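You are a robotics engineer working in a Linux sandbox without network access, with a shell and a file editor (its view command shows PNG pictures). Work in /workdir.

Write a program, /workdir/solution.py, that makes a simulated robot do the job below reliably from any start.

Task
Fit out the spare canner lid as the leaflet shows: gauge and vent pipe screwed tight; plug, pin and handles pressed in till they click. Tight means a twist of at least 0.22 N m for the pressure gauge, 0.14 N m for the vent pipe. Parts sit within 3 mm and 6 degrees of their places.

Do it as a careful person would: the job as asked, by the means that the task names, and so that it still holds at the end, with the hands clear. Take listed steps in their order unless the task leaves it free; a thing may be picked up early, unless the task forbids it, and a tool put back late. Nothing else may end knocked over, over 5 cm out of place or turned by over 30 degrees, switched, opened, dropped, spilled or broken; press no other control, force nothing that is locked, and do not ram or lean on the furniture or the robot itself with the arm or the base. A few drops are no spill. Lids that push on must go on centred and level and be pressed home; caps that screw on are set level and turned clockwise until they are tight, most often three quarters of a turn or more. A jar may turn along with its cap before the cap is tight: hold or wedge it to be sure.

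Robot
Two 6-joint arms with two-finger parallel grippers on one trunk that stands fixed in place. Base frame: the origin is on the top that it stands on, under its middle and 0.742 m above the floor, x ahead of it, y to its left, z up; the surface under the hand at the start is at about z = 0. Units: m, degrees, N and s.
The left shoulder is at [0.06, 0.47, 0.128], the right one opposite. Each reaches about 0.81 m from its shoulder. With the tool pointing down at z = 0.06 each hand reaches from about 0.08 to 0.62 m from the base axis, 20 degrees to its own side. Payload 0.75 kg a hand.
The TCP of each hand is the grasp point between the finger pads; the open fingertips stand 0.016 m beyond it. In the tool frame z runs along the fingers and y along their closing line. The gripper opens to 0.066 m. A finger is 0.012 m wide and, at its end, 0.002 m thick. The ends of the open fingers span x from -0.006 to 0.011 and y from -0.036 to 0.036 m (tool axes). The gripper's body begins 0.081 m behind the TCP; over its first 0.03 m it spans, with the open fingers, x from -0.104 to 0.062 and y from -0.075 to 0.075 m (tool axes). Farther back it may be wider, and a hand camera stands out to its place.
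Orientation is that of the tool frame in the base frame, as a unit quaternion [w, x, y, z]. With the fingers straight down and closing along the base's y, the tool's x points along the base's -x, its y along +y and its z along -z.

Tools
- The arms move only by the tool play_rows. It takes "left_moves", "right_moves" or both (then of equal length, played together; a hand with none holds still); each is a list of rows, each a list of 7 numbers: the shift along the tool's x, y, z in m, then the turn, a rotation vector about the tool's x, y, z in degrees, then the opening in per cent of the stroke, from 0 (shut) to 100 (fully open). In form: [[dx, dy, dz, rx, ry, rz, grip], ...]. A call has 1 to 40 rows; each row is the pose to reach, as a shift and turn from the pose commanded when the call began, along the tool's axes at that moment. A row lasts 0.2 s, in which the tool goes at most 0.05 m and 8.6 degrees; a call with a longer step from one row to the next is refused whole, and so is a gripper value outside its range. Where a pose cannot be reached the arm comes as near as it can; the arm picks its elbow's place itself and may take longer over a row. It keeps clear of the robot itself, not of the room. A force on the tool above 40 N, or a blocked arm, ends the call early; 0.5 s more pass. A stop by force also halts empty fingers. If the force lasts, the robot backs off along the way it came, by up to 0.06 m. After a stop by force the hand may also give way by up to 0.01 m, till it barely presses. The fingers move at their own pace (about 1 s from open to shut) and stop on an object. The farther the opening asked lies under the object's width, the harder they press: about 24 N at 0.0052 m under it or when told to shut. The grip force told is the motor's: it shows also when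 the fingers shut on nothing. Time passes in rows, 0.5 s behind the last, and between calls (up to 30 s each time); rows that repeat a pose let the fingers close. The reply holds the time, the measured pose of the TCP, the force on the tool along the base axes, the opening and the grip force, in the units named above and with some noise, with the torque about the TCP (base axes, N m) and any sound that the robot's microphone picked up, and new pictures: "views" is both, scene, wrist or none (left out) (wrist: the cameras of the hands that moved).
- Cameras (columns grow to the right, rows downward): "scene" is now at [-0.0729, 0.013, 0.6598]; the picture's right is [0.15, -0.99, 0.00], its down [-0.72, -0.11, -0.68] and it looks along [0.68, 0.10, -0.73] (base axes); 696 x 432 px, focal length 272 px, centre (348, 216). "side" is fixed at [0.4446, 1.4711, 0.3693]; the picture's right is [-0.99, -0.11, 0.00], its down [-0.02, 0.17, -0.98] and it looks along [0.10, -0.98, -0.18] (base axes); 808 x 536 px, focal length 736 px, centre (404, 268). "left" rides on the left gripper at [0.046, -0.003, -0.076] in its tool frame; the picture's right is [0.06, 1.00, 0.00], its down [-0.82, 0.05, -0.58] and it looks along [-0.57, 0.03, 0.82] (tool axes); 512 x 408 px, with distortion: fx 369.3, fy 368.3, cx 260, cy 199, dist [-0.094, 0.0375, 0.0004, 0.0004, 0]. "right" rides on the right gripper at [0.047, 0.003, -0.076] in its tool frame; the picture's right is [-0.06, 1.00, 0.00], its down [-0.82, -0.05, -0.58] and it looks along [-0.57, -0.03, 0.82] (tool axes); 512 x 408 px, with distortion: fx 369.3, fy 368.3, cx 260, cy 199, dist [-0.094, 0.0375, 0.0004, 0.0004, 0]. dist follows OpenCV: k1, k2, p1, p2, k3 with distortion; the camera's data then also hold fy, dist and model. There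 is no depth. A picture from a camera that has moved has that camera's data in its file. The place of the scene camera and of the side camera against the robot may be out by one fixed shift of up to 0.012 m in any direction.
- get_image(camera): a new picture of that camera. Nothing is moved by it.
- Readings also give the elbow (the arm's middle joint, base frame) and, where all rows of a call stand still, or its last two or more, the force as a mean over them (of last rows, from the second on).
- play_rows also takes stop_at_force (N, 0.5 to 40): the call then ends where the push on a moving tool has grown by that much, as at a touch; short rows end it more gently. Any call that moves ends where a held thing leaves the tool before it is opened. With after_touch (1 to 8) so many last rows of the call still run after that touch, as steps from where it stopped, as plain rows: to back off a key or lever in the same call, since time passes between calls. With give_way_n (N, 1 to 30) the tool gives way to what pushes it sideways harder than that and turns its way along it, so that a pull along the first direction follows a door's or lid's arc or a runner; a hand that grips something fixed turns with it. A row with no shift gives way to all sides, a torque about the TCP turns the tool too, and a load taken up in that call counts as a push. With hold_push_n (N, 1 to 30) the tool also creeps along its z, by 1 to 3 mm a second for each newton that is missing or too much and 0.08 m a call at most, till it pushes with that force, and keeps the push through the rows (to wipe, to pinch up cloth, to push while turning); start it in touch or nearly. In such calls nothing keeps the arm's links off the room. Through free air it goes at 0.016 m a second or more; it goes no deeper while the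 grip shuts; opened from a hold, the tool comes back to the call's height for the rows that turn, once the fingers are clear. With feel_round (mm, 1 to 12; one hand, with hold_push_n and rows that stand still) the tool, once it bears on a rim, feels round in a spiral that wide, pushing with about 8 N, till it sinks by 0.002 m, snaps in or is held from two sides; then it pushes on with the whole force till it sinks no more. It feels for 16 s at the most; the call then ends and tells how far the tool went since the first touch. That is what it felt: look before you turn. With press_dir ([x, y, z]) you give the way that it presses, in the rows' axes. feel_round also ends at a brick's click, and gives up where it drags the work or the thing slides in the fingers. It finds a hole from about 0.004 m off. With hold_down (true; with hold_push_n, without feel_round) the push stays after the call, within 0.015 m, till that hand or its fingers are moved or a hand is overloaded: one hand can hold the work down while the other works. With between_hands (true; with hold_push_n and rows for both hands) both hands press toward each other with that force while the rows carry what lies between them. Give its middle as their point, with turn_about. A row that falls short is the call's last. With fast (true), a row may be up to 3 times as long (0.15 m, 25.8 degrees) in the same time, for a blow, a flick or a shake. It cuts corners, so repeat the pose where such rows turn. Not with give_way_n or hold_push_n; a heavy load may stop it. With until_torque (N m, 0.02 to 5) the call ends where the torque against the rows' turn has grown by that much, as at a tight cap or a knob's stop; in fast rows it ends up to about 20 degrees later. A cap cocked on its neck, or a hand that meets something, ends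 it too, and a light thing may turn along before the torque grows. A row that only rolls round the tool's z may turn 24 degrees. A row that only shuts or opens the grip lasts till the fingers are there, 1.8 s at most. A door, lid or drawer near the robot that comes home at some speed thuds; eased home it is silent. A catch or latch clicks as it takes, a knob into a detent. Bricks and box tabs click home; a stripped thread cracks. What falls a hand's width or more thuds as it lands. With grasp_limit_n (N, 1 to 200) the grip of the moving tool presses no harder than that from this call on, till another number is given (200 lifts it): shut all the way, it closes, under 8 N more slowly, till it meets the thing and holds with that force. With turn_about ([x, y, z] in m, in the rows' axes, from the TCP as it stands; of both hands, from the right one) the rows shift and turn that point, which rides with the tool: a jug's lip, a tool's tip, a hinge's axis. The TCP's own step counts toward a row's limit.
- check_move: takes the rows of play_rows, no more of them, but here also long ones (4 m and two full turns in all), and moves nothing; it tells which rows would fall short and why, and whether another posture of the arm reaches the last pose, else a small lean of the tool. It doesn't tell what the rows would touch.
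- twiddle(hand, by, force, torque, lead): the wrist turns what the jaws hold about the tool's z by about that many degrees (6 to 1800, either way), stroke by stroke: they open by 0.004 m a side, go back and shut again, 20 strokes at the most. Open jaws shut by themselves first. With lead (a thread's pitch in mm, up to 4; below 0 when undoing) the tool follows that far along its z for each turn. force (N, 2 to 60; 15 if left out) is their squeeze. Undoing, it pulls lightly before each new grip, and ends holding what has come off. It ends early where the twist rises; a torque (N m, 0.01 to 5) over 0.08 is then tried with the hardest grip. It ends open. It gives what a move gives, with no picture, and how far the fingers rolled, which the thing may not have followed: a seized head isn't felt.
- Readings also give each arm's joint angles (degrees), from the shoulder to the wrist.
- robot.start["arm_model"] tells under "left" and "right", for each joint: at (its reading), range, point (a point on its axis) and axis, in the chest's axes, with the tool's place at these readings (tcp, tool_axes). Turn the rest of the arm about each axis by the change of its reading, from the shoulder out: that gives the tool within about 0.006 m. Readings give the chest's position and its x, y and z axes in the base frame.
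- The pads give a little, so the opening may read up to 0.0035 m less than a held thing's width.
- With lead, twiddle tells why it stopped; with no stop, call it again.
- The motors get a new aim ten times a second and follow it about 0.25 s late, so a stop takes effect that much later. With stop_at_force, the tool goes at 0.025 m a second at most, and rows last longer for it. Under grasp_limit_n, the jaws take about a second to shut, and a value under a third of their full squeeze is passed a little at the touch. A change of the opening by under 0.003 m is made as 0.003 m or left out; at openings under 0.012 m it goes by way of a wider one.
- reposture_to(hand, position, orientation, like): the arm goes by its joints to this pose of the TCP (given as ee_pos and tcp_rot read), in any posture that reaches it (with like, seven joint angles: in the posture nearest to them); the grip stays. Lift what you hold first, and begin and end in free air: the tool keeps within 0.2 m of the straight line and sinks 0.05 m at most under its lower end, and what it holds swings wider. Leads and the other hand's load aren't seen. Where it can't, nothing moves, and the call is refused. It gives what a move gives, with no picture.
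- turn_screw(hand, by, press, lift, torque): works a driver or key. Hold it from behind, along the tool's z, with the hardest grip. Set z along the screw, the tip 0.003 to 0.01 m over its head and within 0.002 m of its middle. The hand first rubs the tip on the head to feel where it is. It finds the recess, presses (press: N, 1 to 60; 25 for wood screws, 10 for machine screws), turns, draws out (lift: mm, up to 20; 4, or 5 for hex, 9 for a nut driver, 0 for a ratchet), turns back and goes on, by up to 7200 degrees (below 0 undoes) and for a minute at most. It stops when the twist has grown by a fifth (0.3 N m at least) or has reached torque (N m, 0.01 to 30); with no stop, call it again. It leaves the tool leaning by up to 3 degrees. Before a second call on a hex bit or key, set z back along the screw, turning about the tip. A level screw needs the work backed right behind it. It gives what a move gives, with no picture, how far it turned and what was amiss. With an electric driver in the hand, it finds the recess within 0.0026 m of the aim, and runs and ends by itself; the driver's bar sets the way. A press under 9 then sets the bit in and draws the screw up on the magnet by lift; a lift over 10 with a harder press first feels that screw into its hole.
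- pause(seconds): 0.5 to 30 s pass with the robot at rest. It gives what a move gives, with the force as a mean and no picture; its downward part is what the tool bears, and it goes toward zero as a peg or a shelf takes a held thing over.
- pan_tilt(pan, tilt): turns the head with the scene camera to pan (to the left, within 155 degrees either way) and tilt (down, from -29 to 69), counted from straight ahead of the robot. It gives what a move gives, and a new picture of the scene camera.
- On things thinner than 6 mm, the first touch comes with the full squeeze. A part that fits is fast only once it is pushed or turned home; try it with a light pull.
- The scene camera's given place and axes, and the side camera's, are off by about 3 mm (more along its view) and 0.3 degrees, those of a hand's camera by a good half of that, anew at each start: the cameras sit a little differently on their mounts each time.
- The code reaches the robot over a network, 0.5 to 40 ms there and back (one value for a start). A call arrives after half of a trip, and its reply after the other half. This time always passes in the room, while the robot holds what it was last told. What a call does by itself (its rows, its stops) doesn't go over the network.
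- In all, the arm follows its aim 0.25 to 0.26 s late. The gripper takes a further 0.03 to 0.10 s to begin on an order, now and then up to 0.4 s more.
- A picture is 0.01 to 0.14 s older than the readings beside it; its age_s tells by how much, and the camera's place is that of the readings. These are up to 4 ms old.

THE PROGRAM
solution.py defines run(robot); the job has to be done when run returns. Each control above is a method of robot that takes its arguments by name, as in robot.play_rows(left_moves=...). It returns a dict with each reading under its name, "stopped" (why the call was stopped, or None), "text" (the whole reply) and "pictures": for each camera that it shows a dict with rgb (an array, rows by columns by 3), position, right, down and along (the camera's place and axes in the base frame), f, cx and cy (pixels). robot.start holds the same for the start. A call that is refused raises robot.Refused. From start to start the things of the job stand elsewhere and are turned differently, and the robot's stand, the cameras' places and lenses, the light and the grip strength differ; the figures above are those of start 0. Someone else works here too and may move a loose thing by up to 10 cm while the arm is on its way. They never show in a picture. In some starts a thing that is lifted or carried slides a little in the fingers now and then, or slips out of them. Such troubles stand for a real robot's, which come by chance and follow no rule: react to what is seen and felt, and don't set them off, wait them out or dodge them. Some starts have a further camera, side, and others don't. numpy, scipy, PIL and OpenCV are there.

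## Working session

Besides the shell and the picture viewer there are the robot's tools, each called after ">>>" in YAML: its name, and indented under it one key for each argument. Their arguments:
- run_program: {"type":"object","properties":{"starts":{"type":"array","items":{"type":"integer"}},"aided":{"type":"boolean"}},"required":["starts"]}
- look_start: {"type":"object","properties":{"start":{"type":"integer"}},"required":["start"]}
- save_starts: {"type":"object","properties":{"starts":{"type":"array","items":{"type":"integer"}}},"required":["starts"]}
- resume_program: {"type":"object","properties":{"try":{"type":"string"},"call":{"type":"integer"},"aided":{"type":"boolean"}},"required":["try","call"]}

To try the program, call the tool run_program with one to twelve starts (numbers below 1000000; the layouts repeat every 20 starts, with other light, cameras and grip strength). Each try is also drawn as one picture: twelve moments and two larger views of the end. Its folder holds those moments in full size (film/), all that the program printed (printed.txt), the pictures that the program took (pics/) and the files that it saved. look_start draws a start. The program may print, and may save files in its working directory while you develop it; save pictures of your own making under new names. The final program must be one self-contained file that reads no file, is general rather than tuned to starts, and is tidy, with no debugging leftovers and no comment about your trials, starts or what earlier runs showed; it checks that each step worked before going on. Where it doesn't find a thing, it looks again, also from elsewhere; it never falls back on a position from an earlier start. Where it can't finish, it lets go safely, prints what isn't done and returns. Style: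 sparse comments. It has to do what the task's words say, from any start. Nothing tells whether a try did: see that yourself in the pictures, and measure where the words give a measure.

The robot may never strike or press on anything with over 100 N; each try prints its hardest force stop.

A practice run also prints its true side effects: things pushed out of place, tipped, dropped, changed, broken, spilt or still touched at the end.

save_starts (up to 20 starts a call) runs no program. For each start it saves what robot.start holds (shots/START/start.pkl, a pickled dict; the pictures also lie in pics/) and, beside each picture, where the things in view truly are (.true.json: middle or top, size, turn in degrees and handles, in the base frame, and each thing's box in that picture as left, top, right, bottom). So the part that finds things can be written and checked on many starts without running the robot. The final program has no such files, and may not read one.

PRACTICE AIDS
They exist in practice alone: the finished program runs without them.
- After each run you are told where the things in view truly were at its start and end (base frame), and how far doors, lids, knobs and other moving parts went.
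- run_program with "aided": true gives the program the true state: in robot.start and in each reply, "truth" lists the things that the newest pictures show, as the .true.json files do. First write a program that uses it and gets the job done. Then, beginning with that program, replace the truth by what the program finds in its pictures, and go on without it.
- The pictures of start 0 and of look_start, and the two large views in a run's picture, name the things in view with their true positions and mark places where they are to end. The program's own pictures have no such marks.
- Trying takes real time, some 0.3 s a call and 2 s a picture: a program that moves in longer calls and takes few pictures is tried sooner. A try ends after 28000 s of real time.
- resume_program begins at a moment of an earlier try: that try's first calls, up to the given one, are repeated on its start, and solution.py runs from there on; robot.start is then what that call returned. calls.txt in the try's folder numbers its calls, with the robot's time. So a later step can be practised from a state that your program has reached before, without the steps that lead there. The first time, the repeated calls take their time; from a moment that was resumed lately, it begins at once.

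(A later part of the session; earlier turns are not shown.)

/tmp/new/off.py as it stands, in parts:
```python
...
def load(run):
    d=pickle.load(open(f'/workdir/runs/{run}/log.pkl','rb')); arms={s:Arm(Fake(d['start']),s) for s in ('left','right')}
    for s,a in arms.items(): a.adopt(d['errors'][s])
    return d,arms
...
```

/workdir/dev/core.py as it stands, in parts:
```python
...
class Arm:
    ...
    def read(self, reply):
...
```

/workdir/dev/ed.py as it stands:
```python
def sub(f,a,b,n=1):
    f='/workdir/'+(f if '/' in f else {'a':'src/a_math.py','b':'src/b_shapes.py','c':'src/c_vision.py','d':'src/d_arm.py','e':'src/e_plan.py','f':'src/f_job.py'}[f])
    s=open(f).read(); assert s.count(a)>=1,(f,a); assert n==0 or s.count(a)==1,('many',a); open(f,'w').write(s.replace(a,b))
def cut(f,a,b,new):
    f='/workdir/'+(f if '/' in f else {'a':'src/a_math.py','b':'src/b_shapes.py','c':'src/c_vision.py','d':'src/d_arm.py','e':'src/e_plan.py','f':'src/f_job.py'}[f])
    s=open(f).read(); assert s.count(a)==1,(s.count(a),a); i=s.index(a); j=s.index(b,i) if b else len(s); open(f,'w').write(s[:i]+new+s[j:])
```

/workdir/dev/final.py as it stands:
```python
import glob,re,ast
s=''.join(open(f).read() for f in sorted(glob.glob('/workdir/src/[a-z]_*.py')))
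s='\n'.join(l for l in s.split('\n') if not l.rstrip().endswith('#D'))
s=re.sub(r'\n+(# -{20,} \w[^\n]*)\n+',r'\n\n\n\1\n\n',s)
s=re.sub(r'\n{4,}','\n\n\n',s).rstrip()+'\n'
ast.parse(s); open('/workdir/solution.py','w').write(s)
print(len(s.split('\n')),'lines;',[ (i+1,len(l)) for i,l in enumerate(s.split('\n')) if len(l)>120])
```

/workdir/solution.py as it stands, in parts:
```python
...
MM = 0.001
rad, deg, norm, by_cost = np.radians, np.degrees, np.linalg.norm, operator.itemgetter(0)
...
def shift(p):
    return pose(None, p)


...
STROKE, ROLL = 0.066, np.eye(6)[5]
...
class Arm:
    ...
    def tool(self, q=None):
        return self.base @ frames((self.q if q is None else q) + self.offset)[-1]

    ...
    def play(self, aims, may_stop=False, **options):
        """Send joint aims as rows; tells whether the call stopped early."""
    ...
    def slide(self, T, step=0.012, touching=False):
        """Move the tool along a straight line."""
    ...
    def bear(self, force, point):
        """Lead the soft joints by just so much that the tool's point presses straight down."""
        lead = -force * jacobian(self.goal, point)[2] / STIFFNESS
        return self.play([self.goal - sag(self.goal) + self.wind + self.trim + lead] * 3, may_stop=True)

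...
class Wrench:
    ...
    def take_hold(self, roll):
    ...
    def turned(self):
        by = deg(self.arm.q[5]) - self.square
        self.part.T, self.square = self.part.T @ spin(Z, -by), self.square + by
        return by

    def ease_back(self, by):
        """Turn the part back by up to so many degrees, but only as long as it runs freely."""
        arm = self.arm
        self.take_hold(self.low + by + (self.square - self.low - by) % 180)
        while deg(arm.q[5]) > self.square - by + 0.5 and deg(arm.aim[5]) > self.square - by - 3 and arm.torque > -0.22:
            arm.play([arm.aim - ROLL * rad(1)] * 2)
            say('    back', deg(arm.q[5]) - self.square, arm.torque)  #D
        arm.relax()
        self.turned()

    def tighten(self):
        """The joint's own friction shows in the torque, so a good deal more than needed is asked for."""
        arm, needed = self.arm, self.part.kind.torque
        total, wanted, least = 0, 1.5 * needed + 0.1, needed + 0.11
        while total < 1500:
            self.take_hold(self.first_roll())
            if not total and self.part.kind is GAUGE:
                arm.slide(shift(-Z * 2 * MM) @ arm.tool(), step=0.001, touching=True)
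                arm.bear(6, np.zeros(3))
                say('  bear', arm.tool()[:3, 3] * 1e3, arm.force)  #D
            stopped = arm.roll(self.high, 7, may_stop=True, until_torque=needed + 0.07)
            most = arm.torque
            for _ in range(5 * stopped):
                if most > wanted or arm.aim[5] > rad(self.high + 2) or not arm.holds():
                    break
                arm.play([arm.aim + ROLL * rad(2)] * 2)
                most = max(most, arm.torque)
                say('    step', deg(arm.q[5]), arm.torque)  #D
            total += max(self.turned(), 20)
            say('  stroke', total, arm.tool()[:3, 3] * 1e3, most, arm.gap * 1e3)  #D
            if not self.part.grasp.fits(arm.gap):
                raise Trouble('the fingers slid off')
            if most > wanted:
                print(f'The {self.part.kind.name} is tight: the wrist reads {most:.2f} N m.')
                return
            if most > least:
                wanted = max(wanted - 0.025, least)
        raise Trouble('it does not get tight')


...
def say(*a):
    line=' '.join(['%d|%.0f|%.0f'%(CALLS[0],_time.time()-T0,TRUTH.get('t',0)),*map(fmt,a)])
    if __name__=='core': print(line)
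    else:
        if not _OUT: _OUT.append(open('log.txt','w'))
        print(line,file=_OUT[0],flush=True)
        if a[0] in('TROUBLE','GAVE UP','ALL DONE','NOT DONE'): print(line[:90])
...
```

>>> run_program:
  starts: [146,147,148,149,150,151,152,153,154,155]
  aided: true

```text
start 146: the program ran to its end; ended at 580 s after 277 calls; force stops 0; side effects: none; picture: runs/053_start146/film.png
truly, at the start (base frame, m): gauge washer middle [0.445, -0.315, 0.022], turned -90.0 degrees; regulator weight middle [0.22, 0.348, 0.037], turned -127.0 degrees; weight ring middle [0.37, 0.23, 0.024], turned -90.0 degrees; weight ring middle [0.37, 0.315, 0.024], turned -90.0 degrees; pressure gauge middle [0.388, -0.386, 0.018], turned 48.0 degrees; vent pipe middle [0.24, 0.212, 0.026], turned -98.0 degrees; safety plug middle [0.503, -0.312, 0.022], turned -156.0 degrees; lock pin middle [0.397, -0.234, 0.02], turned 171.0 degrees; lid handle middle [0.255, 0.255, 0.023], turned -90.0 degrees; lid handle middle [0.289, -0.381, 0.02], turned 156.0 degrees; spare canner lid middle [0.345, -0.005, 0.042], turned -90.0 degrees; canner board middle [0.355, -0.005, 0.016], turned -90.0 degrees; canner leaflet middle [0.636, 0.199, 0.133], turned -91.0 degrees
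truly, at the end (base frame, m): gauge washer middle [0.344, -0.007, 0.058], turned -90.0 degrees; regulator weight middle [0.22, 0.348, 0.037], turned -127.0 degrees; weight ring middle [0.37, 0.23, 0.024], turned -90.0 degrees; weight ring middle [0.37, 0.315, 0.024], turned -90.0 degrees; pressure gauge middle [0.344, -0.006, 0.099], turned -91.0 degrees; vent pipe middle [0.241, 0.209, 0.025], turned -84.0 degrees; safety plug middle [0.503, -0.312, 0.022], turned -156.0 degrees; lock pin middle [0.396, -0.236, 0.019], turned -115.0 degrees; lid handle middle [0.255, 0.255, 0.023], turned -90.0 degrees; lid handle middle [0.289, -0.381, 0.02], turned 156.0 degrees
The gauge is tight: the wrist reads 0.66 N m.
277|867|580 NOT DONE [2, 3, 4, 5, 6, 7, 8, 9]

start 147: the program ran to its end; ended at 578 s after 291 calls; force stops 0; side effects: none; picture: runs/053_start147/film.png
truly, at the start (base frame, m): gauge washer middle [0.445, -0.315, 0.022], turned -90.0 degrees; regulator weight middle [0.276, 0.256, 0.037], turned 103.0 degrees; weight ring middle [0.37, 0.23, 0.024], turned -90.0 degrees; weight ring middle [0.37, 0.315, 0.024], turned -90.0 degrees; pressure gauge middle [0.449, -0.377, 0.02], turned -22.0 degrees; vent pipe middle [0.486, 0.397, 0.014], turned 66.0 degrees; safety plug middle [0.509, -0.297, 0.022], turned 135.0 degrees; lock pin middle [0.403, -0.207, 0.02], turned -18.0 degrees; lid handle middle [0.173, 0.308, 0.019], turned -138.0 degrees; lid handle middle [0.179, -0.278, 0.02], turned -119.0 degrees; spare canner lid middle [0.345, -0.005, 0.042], turned -90.0 degrees; canner board middle [0.355, -0.005, 0.016], turned -90.0 degrees; canner leaflet middle [0.627, 0.227, 0.133], turned -90.0 degrees
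truly, at the end (base frame, m): gauge washer middle [0.344, -0.006, 0.058], turned -99.0 degrees; regulator weight middle [0.276, 0.256, 0.037], turned 102.0 degrees; weight ring middle [0.37, 0.23, 0.024], turned -90.0 degrees; weight ring middle [0.37, 0.315, 0.024], turned -90.0 degrees; pressure gauge middle [0.345, -0.006, 0.099], turned -90.0 degrees; vent pipe middle [0.486, 0.397, 0.014], turned 66.0 degrees; safety plug middle [0.509, -0.297, 0.022], turned 135.0 degrees; lock pin middle [0.403, -0.207, 0.02], turned -18.0 degrees; lid handle middle [0.173, 0.308, 0.019], turned -138.0 degrees; lid handle middle [0.179, -0.278, 0.02], turned -119.0 degrees
The gauge is tight: the wrist reads 0.51 N m.
291|866|578 NOT DONE [2, 3, 4, 5, 6, 7, 8, 9]

start 148: the program ran to its end; ended at 600 s after 392 calls; force stops 0; side effects: none; picture: runs/053_start148/film.png
truly, at the start (base frame, m): gauge washer middle [0.445, -0.315, 0.022], turned -90.0 degrees; regulator weight middle [0.468, 0.404, 0.015], turned -157.0 degrees; weight ring middle [0.37, 0.23, 0.024], turned -90.0 degrees; weight ring middle [0.37, 0.315, 0.024], turned -90.0 degrees; pressure gauge middle [0.541, -0.097, 0.016], turned -32.0 degrees; vent pipe middle [0.241, 0.214, 0.026], turned 107.0 degrees; safety plug middle [0.532, -0.241, 0.01], turned -45.0 degrees; lock pin middle [0.477, -0.358, 0.02], turned -141.0 degrees; lid handle middle [0.237, 0.387, 0.015], turned -135.0 degrees; lid handle middle [0.282, -0.379, 0.02], turned 176.0 degrees; spare canner lid middle [0.345, -0.005, 0.042], turned -90.0 degrees; canner board middle [0.355, -0.005, 0.016], turned -90.0 degrees; canner leaflet middle [0.636, 0.232, 0.133], turned -90.0 degrees
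truly, at the end (base frame, m): gauge washer middle [0.345, -0.005, 0.058], turned -97.0 degrees; regulator weight middle [0.468, 0.404, 0.015], turned -157.0 degrees; weight ring middle [0.37, 0.23, 0.024], turned -90.0 degrees; weight ring middle [0.37, 0.315, 0.024], turned -90.0 degrees; pressure gauge middle [0.345, -0.005, 0.099], turned -88.0 degrees; vent pipe middle [0.241, 0.214, 0.026], turned 107.0 degrees; safety plug middle [0.532, -0.241, 0.01], turned -45.0 degrees; lock pin middle [0.477, -0.358, 0.02], turned -141.0 degrees; lid handle middle [0.237, 0.387, 0.015], turned -135.0 degrees; lid handle middle [0.282, -0.379, 0.02], turned 176.0 degrees
The gauge is tight: the wrist reads 0.53 N m.
392|860|600 NOT DONE [2, 3, 4, 5, 6, 7, 8, 9]

start 149: the program ran to its end; ended at 611 s after 570 calls; force stops 0; side effects: none; picture: runs/053_start149/film.png
truly, at the start (base frame, m): gauge washer middle [0.345, -0.315, 0.022], turned -90.0 degrees; regulator weight middle [0.192, 0.376, 0.031], turned 173.0 degrees; weight ring middle [0.27, 0.23, 0.024], turned -90.0 degrees; weight ring middle [0.27, 0.315, 0.024], turned -90.0 degrees; pressure gauge middle [0.357, -0.361, 0.023], turned -118.0 degrees; vent pipe middle [0.328, 0.343, 0.026], turned -160.0 degrees; safety plug middle [0.254, -0.272, 0.022], turned -38.0 degrees; lock pin middle [0.399, -0.224, 0.02], turned 92.0 degrees; lid handle middle [0.178, 0.254, 0.023], turned 46.0 degrees; lid handle middle [0.1, -0.251, 0.023], turned 57.0 degrees; spare canner lid middle [0.245, -0.005, 0.042], turned -90.0 degrees; canner board middle [0.255, -0.005, 0.016], turned -90.0 degrees; canner leaflet middle [0.525, 0.215, 0.133], turned -90.0 degrees
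truly, at the end (base frame, m): gauge washer middle [0.245, -0.005, 0.058], turned -147.0 degrees; regulator weight middle [0.192, 0.376, 0.031], turned 172.0 degrees; weight ring middle [0.27, 0.23, 0.024], turned -90.0 degrees; weight ring middle [0.27, 0.315, 0.024], turned -90.0 degrees; pressure gauge middle [0.245, -0.005, 0.099], turned -91.0 degrees; vent pipe middle [0.328, 0.343, 0.026], turned -160.0 degrees; safety plug middle [0.254, -0.272, 0.022], turned -38.0 degrees; lock pin middle [0.399, -0.224, 0.02], turned 92.0 degrees; lid handle middle [0.178, 0.254, 0.023], turned 46.0 degrees; lid handle middle [0.1, -0.251, 0.023], turned 57.0 degrees; canner leaflet middle [0.525, 0.215, 0.133], turned -90.0 degrees
The gauge is tight: the wrist reads 0.66 N m.
570|898|611 NOT DONE [2, 3, 4, 5, 6, 7, 8, 9]

start 150: the program ran to its end; ended at 571 s after 261 calls; force stops 0; side effects: none; picture: runs/053_start150/film.png
truly, at the start (base frame, m): gauge washer middle [0.445, -0.365, 0.022], turned -90.0 degrees; regulator weight middle [0.284, 0.291, 0.037], turned 132.0 degrees; weight ring middle [0.37, 0.18, 0.024], turned -90.0 degrees; weight ring middle [0.37, 0.265, 0.024], turned -90.0 degrees; pressure gauge middle [0.406, -0.323, 0.023], turned -32.0 degrees; vent pipe middle [0.453, 0.262, 0.026], turned -171.0 degrees; safety plug middle [0.495, -0.383, 0.022], turned -143.0 degrees; lock pin middle [0.497, -0.272, 0.02], turned -144.0 degrees; lid handle middle [0.189, 0.171, 0.022], turned 67.0 degrees; lid handle middle [0.224, -0.365, 0.023], turned 57.0 degrees; spare canner lid middle [0.345, -0.055, 0.042], turned -90.0 degrees; canner board middle [0.355, -0.055, 0.016], turned -90.0 degrees; canner leaflet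 middle [0.633, 0.162, 0.133], turned -89.0 degrees
truly, at the end (base frame, m): gauge washer middle [0.345, -0.054, 0.058], turned -32.0 degrees; regulator weight middle [0.284, 0.291, 0.037], turned 132.0 degrees; weight ring middle [0.37, 0.18, 0.024], turned -90.0 degrees; weight ring middle [0.37, 0.265, 0.024], turned -90.0 degrees; pressure gauge middle [0.345, -0.054, 0.099], turned -89.0 degrees; vent pipe middle [0.451, 0.262, 0.025], turned 163.0 degrees; safety plug middle [0.495, -0.383, 0.022], turned -143.0 degrees; lock pin middle [0.496, -0.27, 0.02], turned 129.0 degrees; lid handle middle [0.189, 0.171, 0.022], turned 67.0 degrees; lid handle middle [0.224, -0.365, 0.023], turned 57.0 degrees
The gauge is tight: the wrist reads 0.54 N m.
261|789|571 NOT DONE [2, 3, 4, 5, 6, 7, 8, 9]

start 151: the program ran to its end; ended at 652 s after 359 calls; force stops 0; side effects: none; picture: runs/053_start151/film.png
truly, at the start (base frame, m): gauge washer middle [0.445, -0.315, 0.022], turned -90.0 degrees; regulator weight middle [0.244, 0.402, 0.015], turned -179.0 degrees; weight ring middle [0.37, 0.23, 0.024], turned -90.0 degrees; weight ring middle [0.37, 0.315, 0.024], turned -90.0 degrees; pressure gauge middle [0.523, -0.137, 0.021], turned 63.0 degrees; vent pipe middle [0.482, 0.35, 0.026], turned 20.0 degrees; safety plug middle [0.411, -0.401, 0.01], turned -109.0 degrees; lock pin middle [0.467, -0.41, 0.007], turned -155.0 degrees; lid handle middle [0.255, 0.255, 0.023], turned -90.0 degrees; lid handle middle [0.2, -0.295, 0.023], turned -180.0 degrees; spare canner lid middle [0.345, -0.005, 0.042], turned -90.0 degrees; canner board middle [0.355, -0.005, 0.016], turned -90.0 degrees; canner leaflet middle [0.625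, 0.215, 0.133], turned -90.0 degrees
truly, at the end (base frame, m): gauge washer middle [0.345, -0.005, 0.058], turned -69.0 degrees; regulator weight middle [0.244, 0.402, 0.015], turned -179.0 degrees; weight ring middle [0.37, 0.23, 0.024], turned -90.0 degrees; weight ring middle [0.37, 0.315, 0.024], turned -90.0 degrees; pressure gauge middle [0.345, -0.006, 0.099], turned -75.0 degrees; vent pipe middle [0.485, 0.345, 0.026], turned -51.0 degrees; safety plug middle [0.411, -0.401, 0.01], turned -109.0 degrees; lock pin middle [0.467, -0.41, 0.007], turned -155.0 degrees; lid handle middle [0.255, 0.255, 0.023], turned -90.0 degrees; lid handle middle [0.2, -0.295, 0.023], turned -180.0 degrees
The gauge is tight: the wrist reads 0.60 N m.
359|886|652 NOT DONE [2, 3, 4, 5, 6, 7, 8, 9]

start 152: the program ran to its end; ended at 692 s after 400 calls; force stops 0; side effects: none; picture: runs/053_start152/film.png
truly, at the start (base frame, m): gauge washer middle [0.445, -0.315, 0.022], turned -90.0 degrees; regulator weight middle [0.474, 0.35, 0.037], turned 16.0 degrees; weight ring middle [0.37, 0.23, 0.024], turned -90.0 degrees; weight ring middle [0.37, 0.315, 0.024], turned -90.0 degrees; pressure gauge middle [0.546, -0.154, 0.011], turned 33.0 degrees; vent pipe middle [0.281, 0.331, 0.026], turned -65.0 degrees; safety plug middle [0.545, -0.226, 0.01], turned 113.0 degrees; lock pin middle [0.493, -0.405, 0.007], turned -19.0 degrees; lid handle middle [0.185, 0.259, 0.021], turned -111.0 degrees; lid handle middle [0.265, -0.291, 0.023], turned 165.0 degrees; spare canner lid middle [0.345, -0.005, 0.042], turned -90.0 degrees; canner board middle [0.355, -0.005, 0.016], turned -90.0 degrees; canner leaflet middle [0.632, 0.254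, 0.133], turned -90.0 degrees
truly, at the end (base frame, m): gauge washer middle [0.345, -0.004, 0.058], turned -64.0 degrees; regulator weight middle [0.474, 0.35, 0.037], turned 16.0 degrees; weight ring middle [0.37, 0.23, 0.024], turned -90.0 degrees; weight ring middle [0.37, 0.315, 0.024], turned -90.0 degrees; pressure gauge middle [0.345, -0.005, 0.099], turned -89.0 degrees; vent pipe middle [0.28, 0.329, 0.025], turned -126.0 degrees; safety plug middle [0.545, -0.226, 0.01], turned 113.0 degrees; lock pin middle [0.493, -0.405, 0.007], turned -19.0 degrees; lid handle middle [0.184, 0.259, 0.021], turned -111.0 degrees; lid handle middle [0.265, -0.291, 0.023], turned 165.0 degrees
The gauge is tight: the wrist reads 0.66 N m.
400|971|692 NOT DONE [2, 3, 4, 5, 6, 7, 8, 9]

start 153: the program ran to its end; ended at 665 s after 379 calls; force stops 0; side effects: none; picture: runs/053_start153/film.png
truly, at the start (base frame, m): gauge washer middle [0.445, -0.315, 0.022], turned -90.0 degrees; regulator weight middle [0.485, 0.278, 0.037], turned -50.0 degrees; weight ring middle [0.37, 0.23, 0.024], turned -90.0 degrees; weight ring middle [0.37, 0.315, 0.024], turned -90.0 degrees; pressure gauge middle [0.533, -0.099, 0.018], turned 82.0 degrees; vent pipe middle [0.301, 0.415, 0.014], turned -116.0 degrees; safety plug middle [0.532, -0.308, 0.009], turned -114.0 degrees; lock pin middle [0.445, -0.35, 0.02], turned -168.0 degrees; lid handle middle [0.281, 0.259, 0.023], turned -26.0 degrees; lid handle middle [0.298, -0.296, 0.023], turned 153.0 degrees; spare canner lid middle [0.345, -0.005, 0.042], turned -90.0 degrees; canner board middle [0.355, -0.005, 0.016], turned -90.0 degrees; canner leaflet middle [0.633, 0.178, 0.133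], turned -90.0 degrees
truly, at the end (base frame, m): gauge washer middle [0.343, -0.005, 0.058], turned -73.0 degrees; regulator weight middle [0.485, 0.278, 0.037], turned -50.0 degrees; weight ring middle [0.37, 0.23, 0.024], turned -90.0 degrees; weight ring middle [0.37, 0.315, 0.024], turned -90.0 degrees; pressure gauge middle [0.344, -0.005, 0.099], turned -88.0 degrees; vent pipe middle [0.301, 0.415, 0.014], turned -116.0 degrees; safety plug middle [0.532, -0.308, 0.009], turned -114.0 degrees; lock pin middle [0.444, -0.348, 0.02], turned 119.0 degrees; lid handle middle [0.281, 0.259, 0.023], turned -26.0 degrees; lid handle middle [0.298, -0.296, 0.023], turned 153.0 degrees
The gauge is tight: the wrist reads 0.55 N m.
379|937|665 NOT DONE [2, 3, 4, 5, 6, 7, 8, 9]

start 154: the program ran to its end; ended at 489 s after 203 calls; force stops 0; side effects: none; picture: runs/053_start154/film.png
truly, at the start (base frame, m): gauge washer middle [0.345, -0.315, 0.022], turned -90.0 degrees; regulator weight middle [0.187, 0.391, 0.015], turned 0.0 degrees; weight ring middle [0.27, 0.23, 0.024], turned -90.0 degrees; weight ring middle [0.27, 0.315, 0.024], turned -90.0 degrees; pressure gauge middle [0.293, -0.376, 0.02], turned 93.0 degrees; vent pipe middle [0.355, 0.23, 0.032], turned -90.0 degrees; safety plug middle [0.395, -0.263, 0.022], turned -121.0 degrees; lock pin middle [0.425, -0.244, 0.013], turned -51.0 degrees; lid handle middle [0.098, 0.276, 0.023], turned -177.0 degrees; lid handle middle [0.12, -0.249, 0.023], turned 16.0 degrees; spare canner lid middle [0.245, -0.005, 0.042], turned -90.0 degrees; canner board middle [0.255, -0.005, 0.016], turned -90.0 degrees; canner leaflet middle [0.533, 0.195, 0.133], turned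 -88.0 degrees
truly, at the end (base frame, m): gauge washer middle [0.245, -0.004, 0.058], turned -38.0 degrees; regulator weight middle [0.187, 0.391, 0.015], turned 0.0 degrees; weight ring middle [0.27, 0.23, 0.024], turned -90.0 degrees; weight ring middle [0.27, 0.315, 0.024], turned -90.0 degrees; pressure gauge middle [0.245, -0.005, 0.099], turned -92.0 degrees; vent pipe middle [0.355, 0.23, 0.032], turned -90.0 degrees; safety plug middle [0.395, -0.263, 0.022], turned -121.0 degrees; lock pin middle [0.425, -0.244, 0.013], turned -51.0 degrees; lid handle middle [0.098, 0.276, 0.023], turned -177.0 degrees; lid handle middle [0.12, -0.249, 0.023], turned 16.0 degrees; canner leaflet middle [0.533, 0.195, 0.133], turned -88.0 degrees
The gauge is tight: the wrist reads 0.50 N m.
203|653|490 NOT DONE [2, 3, 4, 5, 6, 7, 8, 9]

start 155: the program ran to its end; ended at 759 s after 475 calls; force stops 0; side effects: none; picture: runs/053_start155/film.png
truly, at the start (base frame, m): gauge washer middle [0.445, -0.315, 0.022], turned -90.0 degrees; regulator weight middle [0.486, 0.376, 0.031], turned 63.0 degrees; weight ring middle [0.37, 0.23, 0.024], turned -90.0 degrees; weight ring middle [0.37, 0.315, 0.024], turned -90.0 degrees; pressure gauge middle [0.406, -0.23, 0.023], turned 40.0 degrees; vent pipe middle [0.267, 0.345, 0.026], turned 133.0 degrees; safety plug middle [0.395, -0.381, 0.01], turned -144.0 degrees; lock pin middle [0.436, -0.361, 0.02], turned -92.0 degrees; lid handle middle [0.451, 0.267, 0.023], turned -87.0 degrees; lid handle middle [0.183, -0.324, 0.017], turned 0.0 degrees; spare canner lid middle [0.345, -0.005, 0.042], turned -90.0 degrees; canner board middle [0.355, -0.005, 0.016], turned -90.0 degrees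; canner leaflet middle [0.638, 0.211, 0.133], turned -90.0 degrees
truly, at the end (base frame, m): regulator weight middle [0.486, 0.376, 0.031], turned 64.0 degrees; weight ring middle [0.37, 0.23, 0.024], turned -90.0 degrees; weight ring middle [0.37, 0.315, 0.024], turned -90.0 degrees; pressure gauge middle [0.344, -0.006, 0.099], turned -92.0 degrees; vent pipe middle [0.267, 0.345, 0.026], turned 133.0 degrees; safety plug middle [0.395, -0.381, 0.01], turned -144.0 degrees; lock pin middle [0.414, -0.34, 0.02], turned 73.0 degrees; lid handle middle [0.451, 0.267, 0.023], turned -88.0 degrees; lid handle middle [0.182, -0.324, 0.017], turned 0.0 degrees
The gauge is tight: the wrist reads 0.64 N m.
475|1058|759 NOT DONE [2, 3, 4, 5, 6, 7, 8, 9]
```

```bash
cd /workdir; for s in 146 147 148 149 150 151 152 153 154 155; do f=runs/053_start$s/log.txt; echo "$s $(awk '/MARK before 1$/,0' $f | grep 'examine gauge' | tail -2 | sed 's/.*yaw//' | tr '\n' ' ') | $(grep ' back' $f | awk '{printf "%.0f:%s ",$3,$4}' | sed 's/-0\./-./g')| $(grep ' bear' $f | cut -d' ' -f5-) | $(grep ' stroke' $f | tail -1 | awk '{print $3}') | $(awk '/MARK before 1$/,0' $f | grep '  to \|felt' | tail -1 | awk '{print $2}')"; done
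```

```text
146  -84.0  -91.0  | -1:-.06 -2:-.01 -3:-.04 -4:-.06 -5:-.06 -6:-.06 -7:-.03 -8:-.08 -9:-.08 -10:-.10 -11:-.06 -12:-.06 -13:-.08 -14:-.04 -15:-.08 -16:-.05 | (0.49 -0.46 126.23) (1.30 2.00 3.60) | 1104.14 | to
147  -84.0  -90.0  | 0:-.08 -1:-.07 -2:-.12 -3:-.08 -4:-.06 -5:-.07 -6:-.10 -7:-.04 -9:-.07 -9:-.06 -10:-.08 -12:-.07 -12:-.11 -14:-.07 -14:-.05 -16:-.12 | (-0.36 0.33 122.51) (4.40 6.40 8.30) | 1101.89 | to
148  -85.0  -88.0  | -0:-.07 -1:-.08 -2:-.04 -3:-.06 -4:-.08 -5:-.05 -6:-.06 -7:-.05 -8:-.08 -9:-.06 -10:-.04 -11:-.06 -12:-.05 -13:-.05 -14:-.07 -16:-.07 -16:-.07 -17:-.04 | (0.33 -0.05 124.25) (3.80 7.20 8.80) | 1101.65 | to
149  -84.0  -91.0  | -1:-.10 -2:-.08 -3:-.12 -3:-.44 | (0.07 0.23 121.54) (1.20 2.60 8.70) | 1092.44 | to
150  -82.0  -89.0  | -0:-.13 -1:-.13 -2:-.14 -3:-.37 | stopped in row 3 (right hand): it sank and bears again, or is held from two sides; the commanded pose is now the measured one
(0.20 0.66 121.05) (1.60 2.40 12.10) | 1091.04 | felt
151  -84.0  -75.0  | -1:-.06 -2:-.05 -3:-.09 -4:-.05 -5:-.09 -6:-.08 -7:-.06 -8:-.11 -8:-.05 -10:-.04 -11:-.07 -11:-.07 -13:-.06 -14:-.03 -15:-.04 -16:-.08 -17:-.05 | (-0.03 0.02 122.46) (2.10 6.50 12.00) | 1089.55 | to
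152  -83.0  -89.0  | -0:-.09 -1:-.05 -2:-.07 -3:-.06 -4:-.06 -6:-.06 -6:-.10 -7:-.10 -8:-.03 -9:-.03 -10:-.05 -12:-.06 -12:-.01 -13:-.07 -14:-.06 -15:-.06 | (0.20 -0.62 120.58) (5.20 7.10 10.40) | 1102.72 | to
153  -84.0  -88.0  | -0:-.06 -1:-.04 -3:-.08 -3:-.07 -5:-.03 -5:-.09 -7:-.09 -7:-.09 -9:-.06 -9:-.05 -11:-.12 -12:-.05 -12:-.07 -14:-.08 -15:-.07 -15:-.09 -17:-.05 | (-0.55 -0.58 117.35) (-0.90 -0.40 12.30) | 1101.34 | to
154  -84.0  -92.0  | -0:-.05 -2:-.12 -2:-.08 -4:-.11 -4:-.24 | (0.30 1.00 120.11) (0.00 2.00 14.10) | 1091.73 | to
155  -84.0  -92.0  | -1:-.12 -2:-.08 -3:-.11 -4:-.09 -5:-.04 -6:-.11 -7:-.05 -8:-.06 -9:-.06 -10:-.08 -11:-.07 -12:-.10 -13:-.04 -14:-.10 -15:-.10 -16:-.06 | stopped in row 3 (right hand): it sank and bears again, or is held from two sides; the commanded pose is now the measured one
stopped in row 3 (right hand): it sank and bears again, or is held from two sides; the commanded pose is now the measured one
(0.04 -0.63 119.92) (4.80 5.90 10.00) | 1105.19 | felt
```

```bash
cd /workdir/dev; cat > hz.py <<'E'
import pickle,sys,re,numpy as np
from core import *
for run in sys.argv[1:]:
    d=pickle.load(open(f'../runs/{run}/log.pkl','rb')); L=open(f'../runs/{run}/log.txt').read().split('\n')
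    cs=[int(l.split('|')[0]) for l in L if re.match(r'\S+ +back ',l)]; b=[int(l.split('|')[0]) for l in L if re.match(r'\S+ +bear ',l)][0]
    tr=[t for t in d['trace'] if cs[0]-2<=t['call']<=cs[0] or cs[-1]<=t['call']<=b]
    print(run[-3:],' '.join('%s%.1f/%.0f'%('*' if t['call'] in cs else 'o' if t['gap']>.03 else '',t['tool'][2,3]*1e3,t['F'][2]) for t in tr))
E
python3 hz.py $(cd ../runs; ls -d 053_*)
```

```text
146 o121.6/2 119.3/-0 *119.4/1 *120.0/-0 119.1/4 o119.3/1 o146.3/-4 o146.5/-3 o119.4/2 o119.9/-2 o120.8/-3 126.3/-0 126.1/2 126.2/4
147 o125.9/-2 126.8/0 *126.7/4 *126.7/2 126.7/-1 o126.4/2 o145.1/-4 o146.4/-4 o120.4/2 o121.1/-3 o123.7/-2 o120.6/1 o120.7/-3 o122.2/-2 122.5/-0 122.4/2 122.5/8
148 o122.3/-1 122.5/-1 *122.7/0 *126.2/-4 122.5/2 o122.7/-0 o150.3/-3 o150.3/-2 o120.5/2 o120.2/-1 o120.3/-1 o121.5/-2 124.4/0 124.4/1 124.3/9
149 o122.3/0 123.6/0 *123.6/0 *123.6/1 123.6/-2 o123.9/0 o143.5/-2 o144.1/-2 o120.0/2 o123.2/-1 o121.7/1 o121.9/1 o121.7/-1 121.5/0 121.5/6 121.5/9
150 o121.4/3 118.4/4 *118.4/3 *118.4/5 118.4/6 o118.3/1 o137.2/-3 o137.4/-3 o125.9/2 o121.3/2 o121.2/-0 o121.3/-0 121.1/0 121.2/4 121.1/12
151 o121.1/1 122.3/0 *122.1/2 *125.9/-0 128.5/-4 o127.4/-2 o147.5/-3 o147.5/-3 o119.5/2 o119.4/-1 o119.5/-0 o122.9/-3 o122.9/1 o122.8/1 122.6/1 122.6/6 122.5/12
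152 o124.9/-2 124.7/3 *124.8/-0 *126.9/-4 128.3/0 o128.1/-1 o147.3/-2 o146.9/-1 o120.6/1 o122.4/-2 o114.8/-1 o122.6/-2 o120.8/2 120.6/0 120.6/6 120.6/10
153 o117.9/1 117.9/1 *117.9/-0 *118.1/-1 117.8/7 o115.4/-1 o143.9/-3 o144.1/-2 o119.8/2 o120.2/0 o124.9/1 o124.8/2 o120.1/2 o122.0/1 118.1/0 117.7/10 117.4/12
154 o121.1/1 121.0/1 *120.9/4 *121.0/5 121.0/-5 o120.6/-1 o140.3/-3 o140.8/-2 o125.7/-0 o122.7/2 o120.5/3 120.1/4 120.1/10 120.1/14
155 o121.1/1 121.2/1 *121.2/0 *121.8/-1 121.4/3 o120.9/0 o146.8/-2 o146.9/-3 o122.1/2 o121.8/0 120.0/1 119.9/3 119.9/10
```

```bash
cd /workdir; PYTHONPATH=dev python3 - <<'E'
from ed import *
cut('f',"    def ease_back(self, by):","    def tighten(self):",'''    def bear_down(self):
        self.arm.slide(shift(-Z * 2 * MM) @ self.arm.tool(), step=0.001, touching=True)
        self.arm.bear(6, np.zeros(3))
        say('  bear', self.arm.tool()[:3, 3] * 1e3, self.arm.force)  #D

    def ease_back(self, by):
        """Turn the part back by up to so many degrees, but only as long as it runs freely."""
        arm = self.arm
        self.take_hold(self.low + by + (self.square - self.low - by) % 180)
        self.bear_down()
        for _ in range(int(by) + 3):
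            if deg(arm.q[5]) < self.square - by + 0.5 or arm.torque < -0.22:
                break
            arm.play([arm.aim - ROLL * rad(1)] * 2)
            say('    back', deg(arm.q[5]) - self.square, arm.torque)  #D
        self.turned()

''')
sub('f',"""                arm.slide(shift(-Z * 2 * MM) @ arm.tool(), step=0.001, touching=True)
                arm.bear(6, np.zeros(3))
                say('  bear', arm.tool()[:3, 3] * 1e3, arm.force)  #D
""","""                self.bear_down()
""")
E
python3 dev/final.py; rm -rf /tmp/src_054; cp -r src /tmp/src_054; cp solution.py /tmp/solution_054.py; diff /tmp/solution_048.py solution.py
```

```text
1852 lines; []
316a317
> THREAD_LEAD_IN = 16  # degrees that a loose gauge turns before its thread catches
1249a1251,1265
>     def bear_down(self):
>         self.arm.slide(shift(-Z * 2 * MM) @ self.arm.tool(), step=0.001, touching=True)
>         self.arm.bear(6, np.zeros(3))
> 
>     def ease_back(self, by):
>         """Turn the part back by up to so many degrees, but only as long as it runs freely."""
>         arm = self.arm
>         self.take_hold(self.low + by + (self.square - self.low - by) % 180)
>         self.bear_down()
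>         for _ in range(int(by) + 3):
>             if deg(arm.q[5]) < self.square - by + 0.5 or arm.torque < -0.22:
>                 break
>             arm.play([arm.aim - ROLL * rad(1)] * 2)
>         self.turned()
> 
1255a1272,1273
>             if not total and self.part.kind is GAUGE:
>                 self.bear_down()
1451c1469
<     def track_lid(self, views, reach=0.03):
---
>     def track_lid(self, views, reach=0.03, turn=15):
1468c1486
<             moves = [on_table(locate(placed(LID, self.lid), view, reach, 15, hiding).T) for view in views]
---
>             moves = [on_table(locate(placed(LID, self.lid), view, reach, turn, hiding).T) for view in views]
1483c1501
<             if self.track_lid([arm.look()], 0.12):
---
>             if self.track_lid([arm.look()], 0.12, 45):
1731c1749,1753
<         Wrench(self, arm, part).tighten()
---
>         wrench = Wrench(self, arm, part)
>         back = (GAUGE_HEADING + THREAD_LEAD_IN - yaw_of(inv(self.lid) @ part.T)) % 180
>         if part.kind is GAUGE and back < 25:
>             wrench.ease_back(back)
>         wrench.tighten()
```

>>> run_program:
  starts: [156,157,158,159,166,167]

```text
start 156: the program ran to its end; ended at 1654 s after 1052 calls; force stops 0; side effects: none; picture: runs/054_start156/film.png
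truly, at the start (base frame, m): gauge washer middle [0.345, -0.315, 0.022], turned -90.0 degrees; regulator weight middle [0.369, 0.261, 0.037], turned 148.0 degrees; weight ring middle [0.27, 0.23, 0.024], turned -90.0 degrees; weight ring middle [0.27, 0.315, 0.024], turned -90.0 degrees; pressure gauge middle [0.374, -0.375, 0.02], turned -64.0 degrees; vent pipe middle [0.382, 0.392, 0.014], turned -41.0 degrees; safety plug middle [0.355, -0.231, 0.022], turned 111.0 degrees; lock pin middle [0.319, -0.418, 0.008], turned -11.0 degrees; lid handle middle [0.083, 0.259, 0.02], turned -159.0 degrees; lid handle middle [0.218, -0.282, 0.023], turned -155.0 degrees; spare canner lid middle [0.245, -0.005, 0.042], turned -90.0 degrees; canner board middle [0.255, -0.005, 0.016], turned -90.0 degrees; canner leaflet middle [0.531, 0.185, 0.133], turned -92.0 degrees
truly, at the end (base frame, m): gauge washer middle [0.246, -0.004, 0.058], turned -38.0 degrees; regulator weight middle [0.245, 0.067, 0.098], turned 144.0 degrees; weight ring middle [0.245, 0.067, 0.081], turned -144.0 degrees; weight ring middle [0.245, 0.066, 0.088], turned -156.0 degrees; pressure gauge middle [0.245, -0.005, 0.099], turned -90.0 degrees; vent pipe middle [0.245, 0.067, 0.075], turned -2.0 degrees; safety plug middle [0.245, -0.077, 0.064], turned 115.0 degrees; lock pin middle [0.173, -0.004, 0.067], turned -94.0 degrees; lid handle middle [0.246, 0.155, 0.039], turned -90.0 degrees; lid handle middle [0.245, -0.165, 0.039], turned 90.0 degrees; canner leaflet middle [0.531, 0.185, 0.133], turned -92.0 degrees
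The gauge is tight: the wrist reads 0.53 N m.
The vent pipe is tight: the wrist reads 0.52 N m.
The lid is fitted out.

start 157: the program ran to its end; ended at 1755 s after 875 calls; force stops 0; side effects: none; picture: runs/054_start157/film.png
truly, at the start (base frame, m): gauge washer middle [0.445, -0.315, 0.022], turned -90.0 degrees; regulator weight middle [0.486, 0.333, 0.037], turned 64.0 degrees; weight ring middle [0.37, 0.23, 0.024], turned -90.0 degrees; weight ring middle [0.37, 0.315, 0.024], turned -90.0 degrees; pressure gauge middle [0.403, -0.23, 0.023], turned 59.0 degrees; vent pipe middle [0.24, 0.317, 0.026], turned -119.0 degrees; safety plug middle [0.507, -0.221, 0.022], turned 81.0 degrees; lock pin middle [0.348, -0.391, 0.013], turned -79.0 degrees; lid handle middle [0.4, 0.391, 0.011], turned -102.0 degrees; lid handle middle [0.308, -0.277, 0.023], turned -115.0 degrees; spare canner lid middle [0.345, -0.005, 0.042], turned -90.0 degrees; canner board middle [0.355, -0.005, 0.016], turned -90.0 degrees; canner leaflet middle [0.63, 0.183, 0.133], turned -89.0 degrees
truly, at the end (base frame, m): gauge washer middle [0.344, -0.004, 0.058], turned -38.0 degrees; regulator weight middle [0.344, 0.067, 0.098], turned 52.0 degrees; weight ring middle [0.344, 0.068, 0.081], turned -169.0 degrees; weight ring middle [0.343, 0.067, 0.088], turned -146.0 degrees; pressure gauge middle [0.344, -0.005, 0.099], turned -104.0 degrees; vent pipe middle [0.344, 0.067, 0.075], turned 41.0 degrees; safety plug middle [0.345, -0.077, 0.064], turned 105.0 degrees; lock pin middle [0.272, -0.005, 0.067], turned 176.0 degrees; lid handle middle [0.344, 0.155, 0.039], turned -89.0 degrees; lid handle middle [0.345, -0.165, 0.039],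 turned 90.0 degrees
The gauge is tight: the wrist reads 0.57 N m.
The vent pipe is tight: the wrist reads 0.32 N m.
The handle needs another go: it has moved.
The lid is fitted out.

start 158: the program ran to its end; ended at 2481 s after 1827 calls; force stops 0; side effects: none; picture: runs/054_start158/film.png
truly, at the start (base frame, m): gauge washer middle [0.345, -0.315, 0.022], turned -90.0 degrees; regulator weight middle [0.344, 0.398, 0.015], turned -3.0 degrees; weight ring middle [0.27, 0.23, 0.024], turned -90.0 degrees; weight ring middle [0.27, 0.315, 0.024], turned -90.0 degrees; pressure gauge middle [0.425, -0.117, 0.021], turned 74.0 degrees; vent pipe middle [0.206, 0.228, 0.026], turned -153.0 degrees; safety plug middle [0.378, -0.414, 0.01], turned -27.0 degrees; lock pin middle [0.384, -0.253, 0.02], turned 19.0 degrees; lid handle middle [0.177, 0.372, 0.019], turned 118.0 degrees; lid handle middle [0.186, -0.234, 0.023], turned 77.0 degrees; spare canner lid middle [0.245, -0.005, 0.042], turned -90.0 degrees; canner leaflet middle [0.525, 0.215, 0.133], turned -90.0 degrees; canner board middle [0.255, -0.005, 0.016], turned -90.0 degrees
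truly, at the end (base frame, m): gauge washer middle [0.245, -0.005, 0.058], turned -63.0 degrees; regulator weight middle [0.245, 0.067, 0.098], turned 82.0 degrees; weight ring middle [0.246, 0.066, 0.081], turned -140.0 degrees; weight ring middle [0.246, 0.066, 0.088], turned -143.0 degrees; pressure gauge middle [0.245, -0.004, 0.099], turned -90.0 degrees; vent pipe middle [0.245, 0.068, 0.075], turned 40.0 degrees; safety plug middle [0.245, -0.076, 0.064], turned -31.0 degrees; lock pin middle [0.173, -0.004, 0.067], turned -143.0 degrees; lid handle middle [0.245, 0.156, 0.039], turned 89.0 degrees; lid handle middle [0.245, -0.164, 0.039], turned 90.0 degrees; canner leaflet middle [0.525, 0.215, 0.133], turned -90.0 degrees
The gauge is tight: the wrist reads 0.46 N m.
The vent pipe is tight: the wrist reads 0.47 N m.
The handle needs another go: it is sliding out of the fingers.
The lid is fitted out.

start 159: the program ran to its end; ended at 2012 s after 1024 calls; force stops 0; side effects: none; picture: runs/054_start159/film.png
truly, at the start (base frame, m): gauge washer middle [0.445, -0.315, 0.022], turned -90.0 degrees; regulator weight middle [0.44, 0.354, 0.037], turned -25.0 degrees; weight ring middle [0.37, 0.23, 0.024], turned -90.0 degrees; weight ring middle [0.37, 0.315, 0.024], turned -90.0 degrees; pressure gauge middle [0.555, -0.062, 0.011], turned 135.0 degrees; vent pipe middle [0.217, 0.317, 0.026], turned 67.0 degrees; safety plug middle [0.428, -0.396, 0.01], turned 105.0 degrees; lock pin middle [0.5, -0.261, 0.02], turned 101.0 degrees; lid handle middle [0.298, 0.304, 0.023], turned -169.0 degrees; lid handle middle [0.294, -0.306, 0.023], turned 148.0 degrees; spare canner lid middle [0.345, -0.005, 0.042], turned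 -90.0 degrees; canner board middle [0.355, -0.005, 0.016], turned -90.0 degrees; canner leaflet middle [0.636, 0.231, 0.133], turned -90.0 degrees
truly, at the end (base frame, m): gauge washer middle [0.344, -0.004, 0.058], turned -37.0 degrees; regulator weight middle [0.344, 0.067, 0.098], turned -70.0 degrees; weight ring middle [0.345, 0.068, 0.081], turned -143.0 degrees; weight ring middle [0.344, 0.067, 0.088], turned -153.0 degrees; pressure gauge middle [0.344, -0.005, 0.099], turned -106.0 degrees; vent pipe middle [0.345, 0.067, 0.075], turned 114.0 degrees; safety plug middle [0.344, -0.077, 0.064], turned 146.0 degrees; lock pin middle [0.272, -0.005, 0.067], turned 132.0 degrees; lid handle middle [0.345, 0.155, 0.039], turned -90.0 degrees; lid handle middle [0.344, -0.165, 0.039], turned 90.0 degrees
The gauge is tight: the wrist reads 0.65 N m.
The vent pipe is tight: the wrist reads 0.32 N m.
The lid is fitted out.

start 166: the program ran to its end; ended at 1702 s after 879 calls; force stops 0; side effects: none; picture: runs/054_start166/film.png
truly, at the start (base frame, m): gauge washer middle [0.445, -0.315, 0.022], turned -90.0 degrees; regulator weight middle [0.22, 0.348, 0.037], turned -127.0 degrees; weight ring middle [0.37, 0.23, 0.024], turned -90.0 degrees; weight ring middle [0.37, 0.315, 0.024], turned -90.0 degrees; pressure gauge middle [0.388, -0.386, 0.018], turned 48.0 degrees; vent pipe middle [0.24, 0.212, 0.026], turned -98.0 degrees; safety plug middle [0.503, -0.312, 0.022], turned -156.0 degrees; lock pin middle [0.397, -0.234, 0.02], turned 171.0 degrees; lid handle middle [0.255, 0.255, 0.023], turned -90.0 degrees; lid handle middle [0.289, -0.381, 0.02], turned 156.0 degrees; spare canner lid middle [0.345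, -0.005, 0.042], turned -90.0 degrees; canner board middle [0.355, -0.005, 0.016], turned -90.0 degrees; canner leaflet middle [0.636, 0.199, 0.133], turned -91.0 degrees
truly, at the end (base frame, m): gauge washer middle [0.344, -0.005, 0.058], turned -82.0 degrees; regulator weight middle [0.344, 0.066, 0.098], turned -143.0 degrees; weight ring middle [0.344, 0.065, 0.081], turned -132.0 degrees; weight ring middle [0.345, 0.066, 0.088], turned 168.0 degrees; pressure gauge middle [0.344, -0.005, 0.099], turned -105.0 degrees; safety plug middle [0.344, -0.077, 0.064], turned -109.0 degrees; lock pin middle [0.272, -0.005, 0.067], turned 143.0 degrees; lid handle middle [0.344, 0.155, 0.039], turned -90.0 degrees; lid handle middle [0.345, -0.165, 0.039], turned 90.0 degrees
The gauge is tight: the wrist reads 0.56 N m.
The vent pipe is tight: the wrist reads 0.33 N m.
The lid is fitted out.

start 167: the program ran to its end; ended at 1798 s after 903 calls; force stops 0; side effects: none; picture: runs/054_start167/film.png
truly, at the start (base frame, m): gauge washer middle [0.445, -0.315, 0.022], turned -90.0 degrees; regulator weight middle [0.276, 0.256, 0.037], turned 103.0 degrees; weight ring middle [0.37, 0.23, 0.024], turned -90.0 degrees; weight ring middle [0.37, 0.315, 0.024], turned -90.0 degrees; pressure gauge middle [0.449, -0.377, 0.02], turned -22.0 degrees; vent pipe middle [0.486, 0.397, 0.014], turned 66.0 degrees; safety plug middle [0.509, -0.297, 0.022], turned 135.0 degrees; lock pin middle [0.403, -0.207, 0.02], turned -18.0 degrees; lid handle middle [0.173, 0.308, 0.019], turned -138.0 degrees; lid handle middle [0.179, -0.278, 0.02], turned -119.0 degrees; spare canner lid middle [0.345, -0.005, 0.042], turned -90.0 degrees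; canner board middle [0.355, -0.005, 0.016], turned -90.0 degrees; canner leaflet middle [0.627, 0.227, 0.133], turned -90.0 degrees
truly, at the end (base frame, m): gauge washer middle [0.345, -0.005, 0.058], turned -96.0 degrees; regulator weight middle [0.345, 0.067, 0.098], turned 84.0 degrees; weight ring middle [0.344, 0.068, 0.081], turned -124.0 degrees; weight ring middle [0.345, 0.067, 0.088], turned -154.0 degrees; pressure gauge middle [0.344, -0.005, 0.099], turned -89.0 degrees; vent pipe middle [0.344, 0.067, 0.075], turned 56.0 degrees; safety plug middle [0.345, -0.077, 0.064], turned 174.0 degrees; lock pin middle [0.272, -0.005, 0.067], turned 159.0 degrees; lid handle middle [0.344, 0.155, 0.039], turned -89.0 degrees; lid handle middle [0.345, -0.165, 0.039], turned 90.0 degrees
The gauge needs another go: missed.
The gauge is tight: the wrist reads 0.45 N m.
The vent pipe is tight: the wrist reads 0.34 N m.
The lid is fitted out.
```

```bash
cd /workdir; head -3 runs/054_start157/calls.txt; python3 - <<'E'
import re
for s in (156,157,158,159,166,167):
    L=[l.split() for l in open(f'/workdir/runs/054_start{s}/calls.txt') if re.match(r'\d+ [\d.]+ s',l)]
    t=[float(l[1]) for l in L]; d=[b-a for a,b in zip(t,t[1:])]
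    # first long stroke: 6..10 s call following short ones, repeated strokes after
    out=[]
    for i in range(20,len(d)-60):
        if L[i+1][3]=='play_rows' and 5.5<d[i]<11 and sum(5<x<7 for x in d[i+1:i+60])>=4 and all(x<3.5 for x in d[i-6:i]):
            out.append(i)
    i=out[0] if out else None
    print(s,out[:4],i and ' '.join('%.1f'%x for x in d[i-36:i+2]))
E
```

```text
1 4.0 s play_rows
2 7.7 s play_rows
3 12.2 s play_rows
156 [382, 395, 403, 411] 1.0 0.9 0.9 0.9 1.2 1.1 1.1 1.1 1.1 2.2 3.4 0.7 5.2 0.7 4.3 0.8 3.3 1.6 1.9 0.9 1.0 0.9 1.5 1.3 1.1 1.0 0.9 0.9 0.9 1.5 1.6 0.9 1.7 1.5 1.4 1.1 6.5 1.5
157 [89, 136, 186, 217] 0.7 1.7 1.7 1.1 1.4 1.7 0.7 4.7 0.7 1.8 1.1 0.9 0.9 1.0 0.9 0.9 0.9 1.1 0.9 1.1 0.9 0.9 1.0 0.9 0.9 0.9 1.3 1.1 1.1 1.2 1.1 1.1 2.1 1.5 1.3 0.7 6.8 0.7
158 [422, 445, 803, 848] 0.9 1.0 0.9 1.6 1.4 1.7 0.7 9.0 0.7 0.8 1.9 0.9 1.1 1.2 1.1 1.1 1.2 1.1 2.1 3.5 0.8 3.7 0.8 4.1 0.8 8.7 0.7 1.7 1.8 0.9 0.9 1.0 1.6 1.8 1.6 0.7 6.2 0.7
159 [294, 324, 333, 341] 1.0 1.1 1.9 1.2 0.7 2.0 0.9 0.9 1.0 0.9 1.0 1.1 1.1 1.2 17.5 1.0 1.1 2.0 1.1 0.8 1.7 0.7 1.8 0.9 1.0 0.9 1.0 0.9 0.9 1.0 0.9 0.9 1.0 1.3 1.2 1.1 7.3 1.1
166 [137, 149, 213, 221] 0.0 0.0 0.0 0.1 0.1 0.0 0.0 0.4 0.0 0.0 0.3 0.1 0.1 0.3 0.2 0.0 0.0 0.2 0.2 0.0 0.0 0.2 0.1 0.0 0.0 26.1 0.8 1.9 0.9 0.9 1.6 0.9 1.6 1.4 1.7 0.7 8.8 0.9
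167 [264, 275, 286, 481] 1.6 0.9 1.4 0.9 0.9 1.0 0.9 1.0 1.5 3.0 1.1 7.1 2.0 1.6 2.7 1.5 1.0 0.9 1.7 1.2 1.2 2.1 1.4 0.8 4.8 0.7 8.6 0.7 0.8 12.8 0.8 1.5 1.8 1.5 1.2 1.1 7.7 2.0
```

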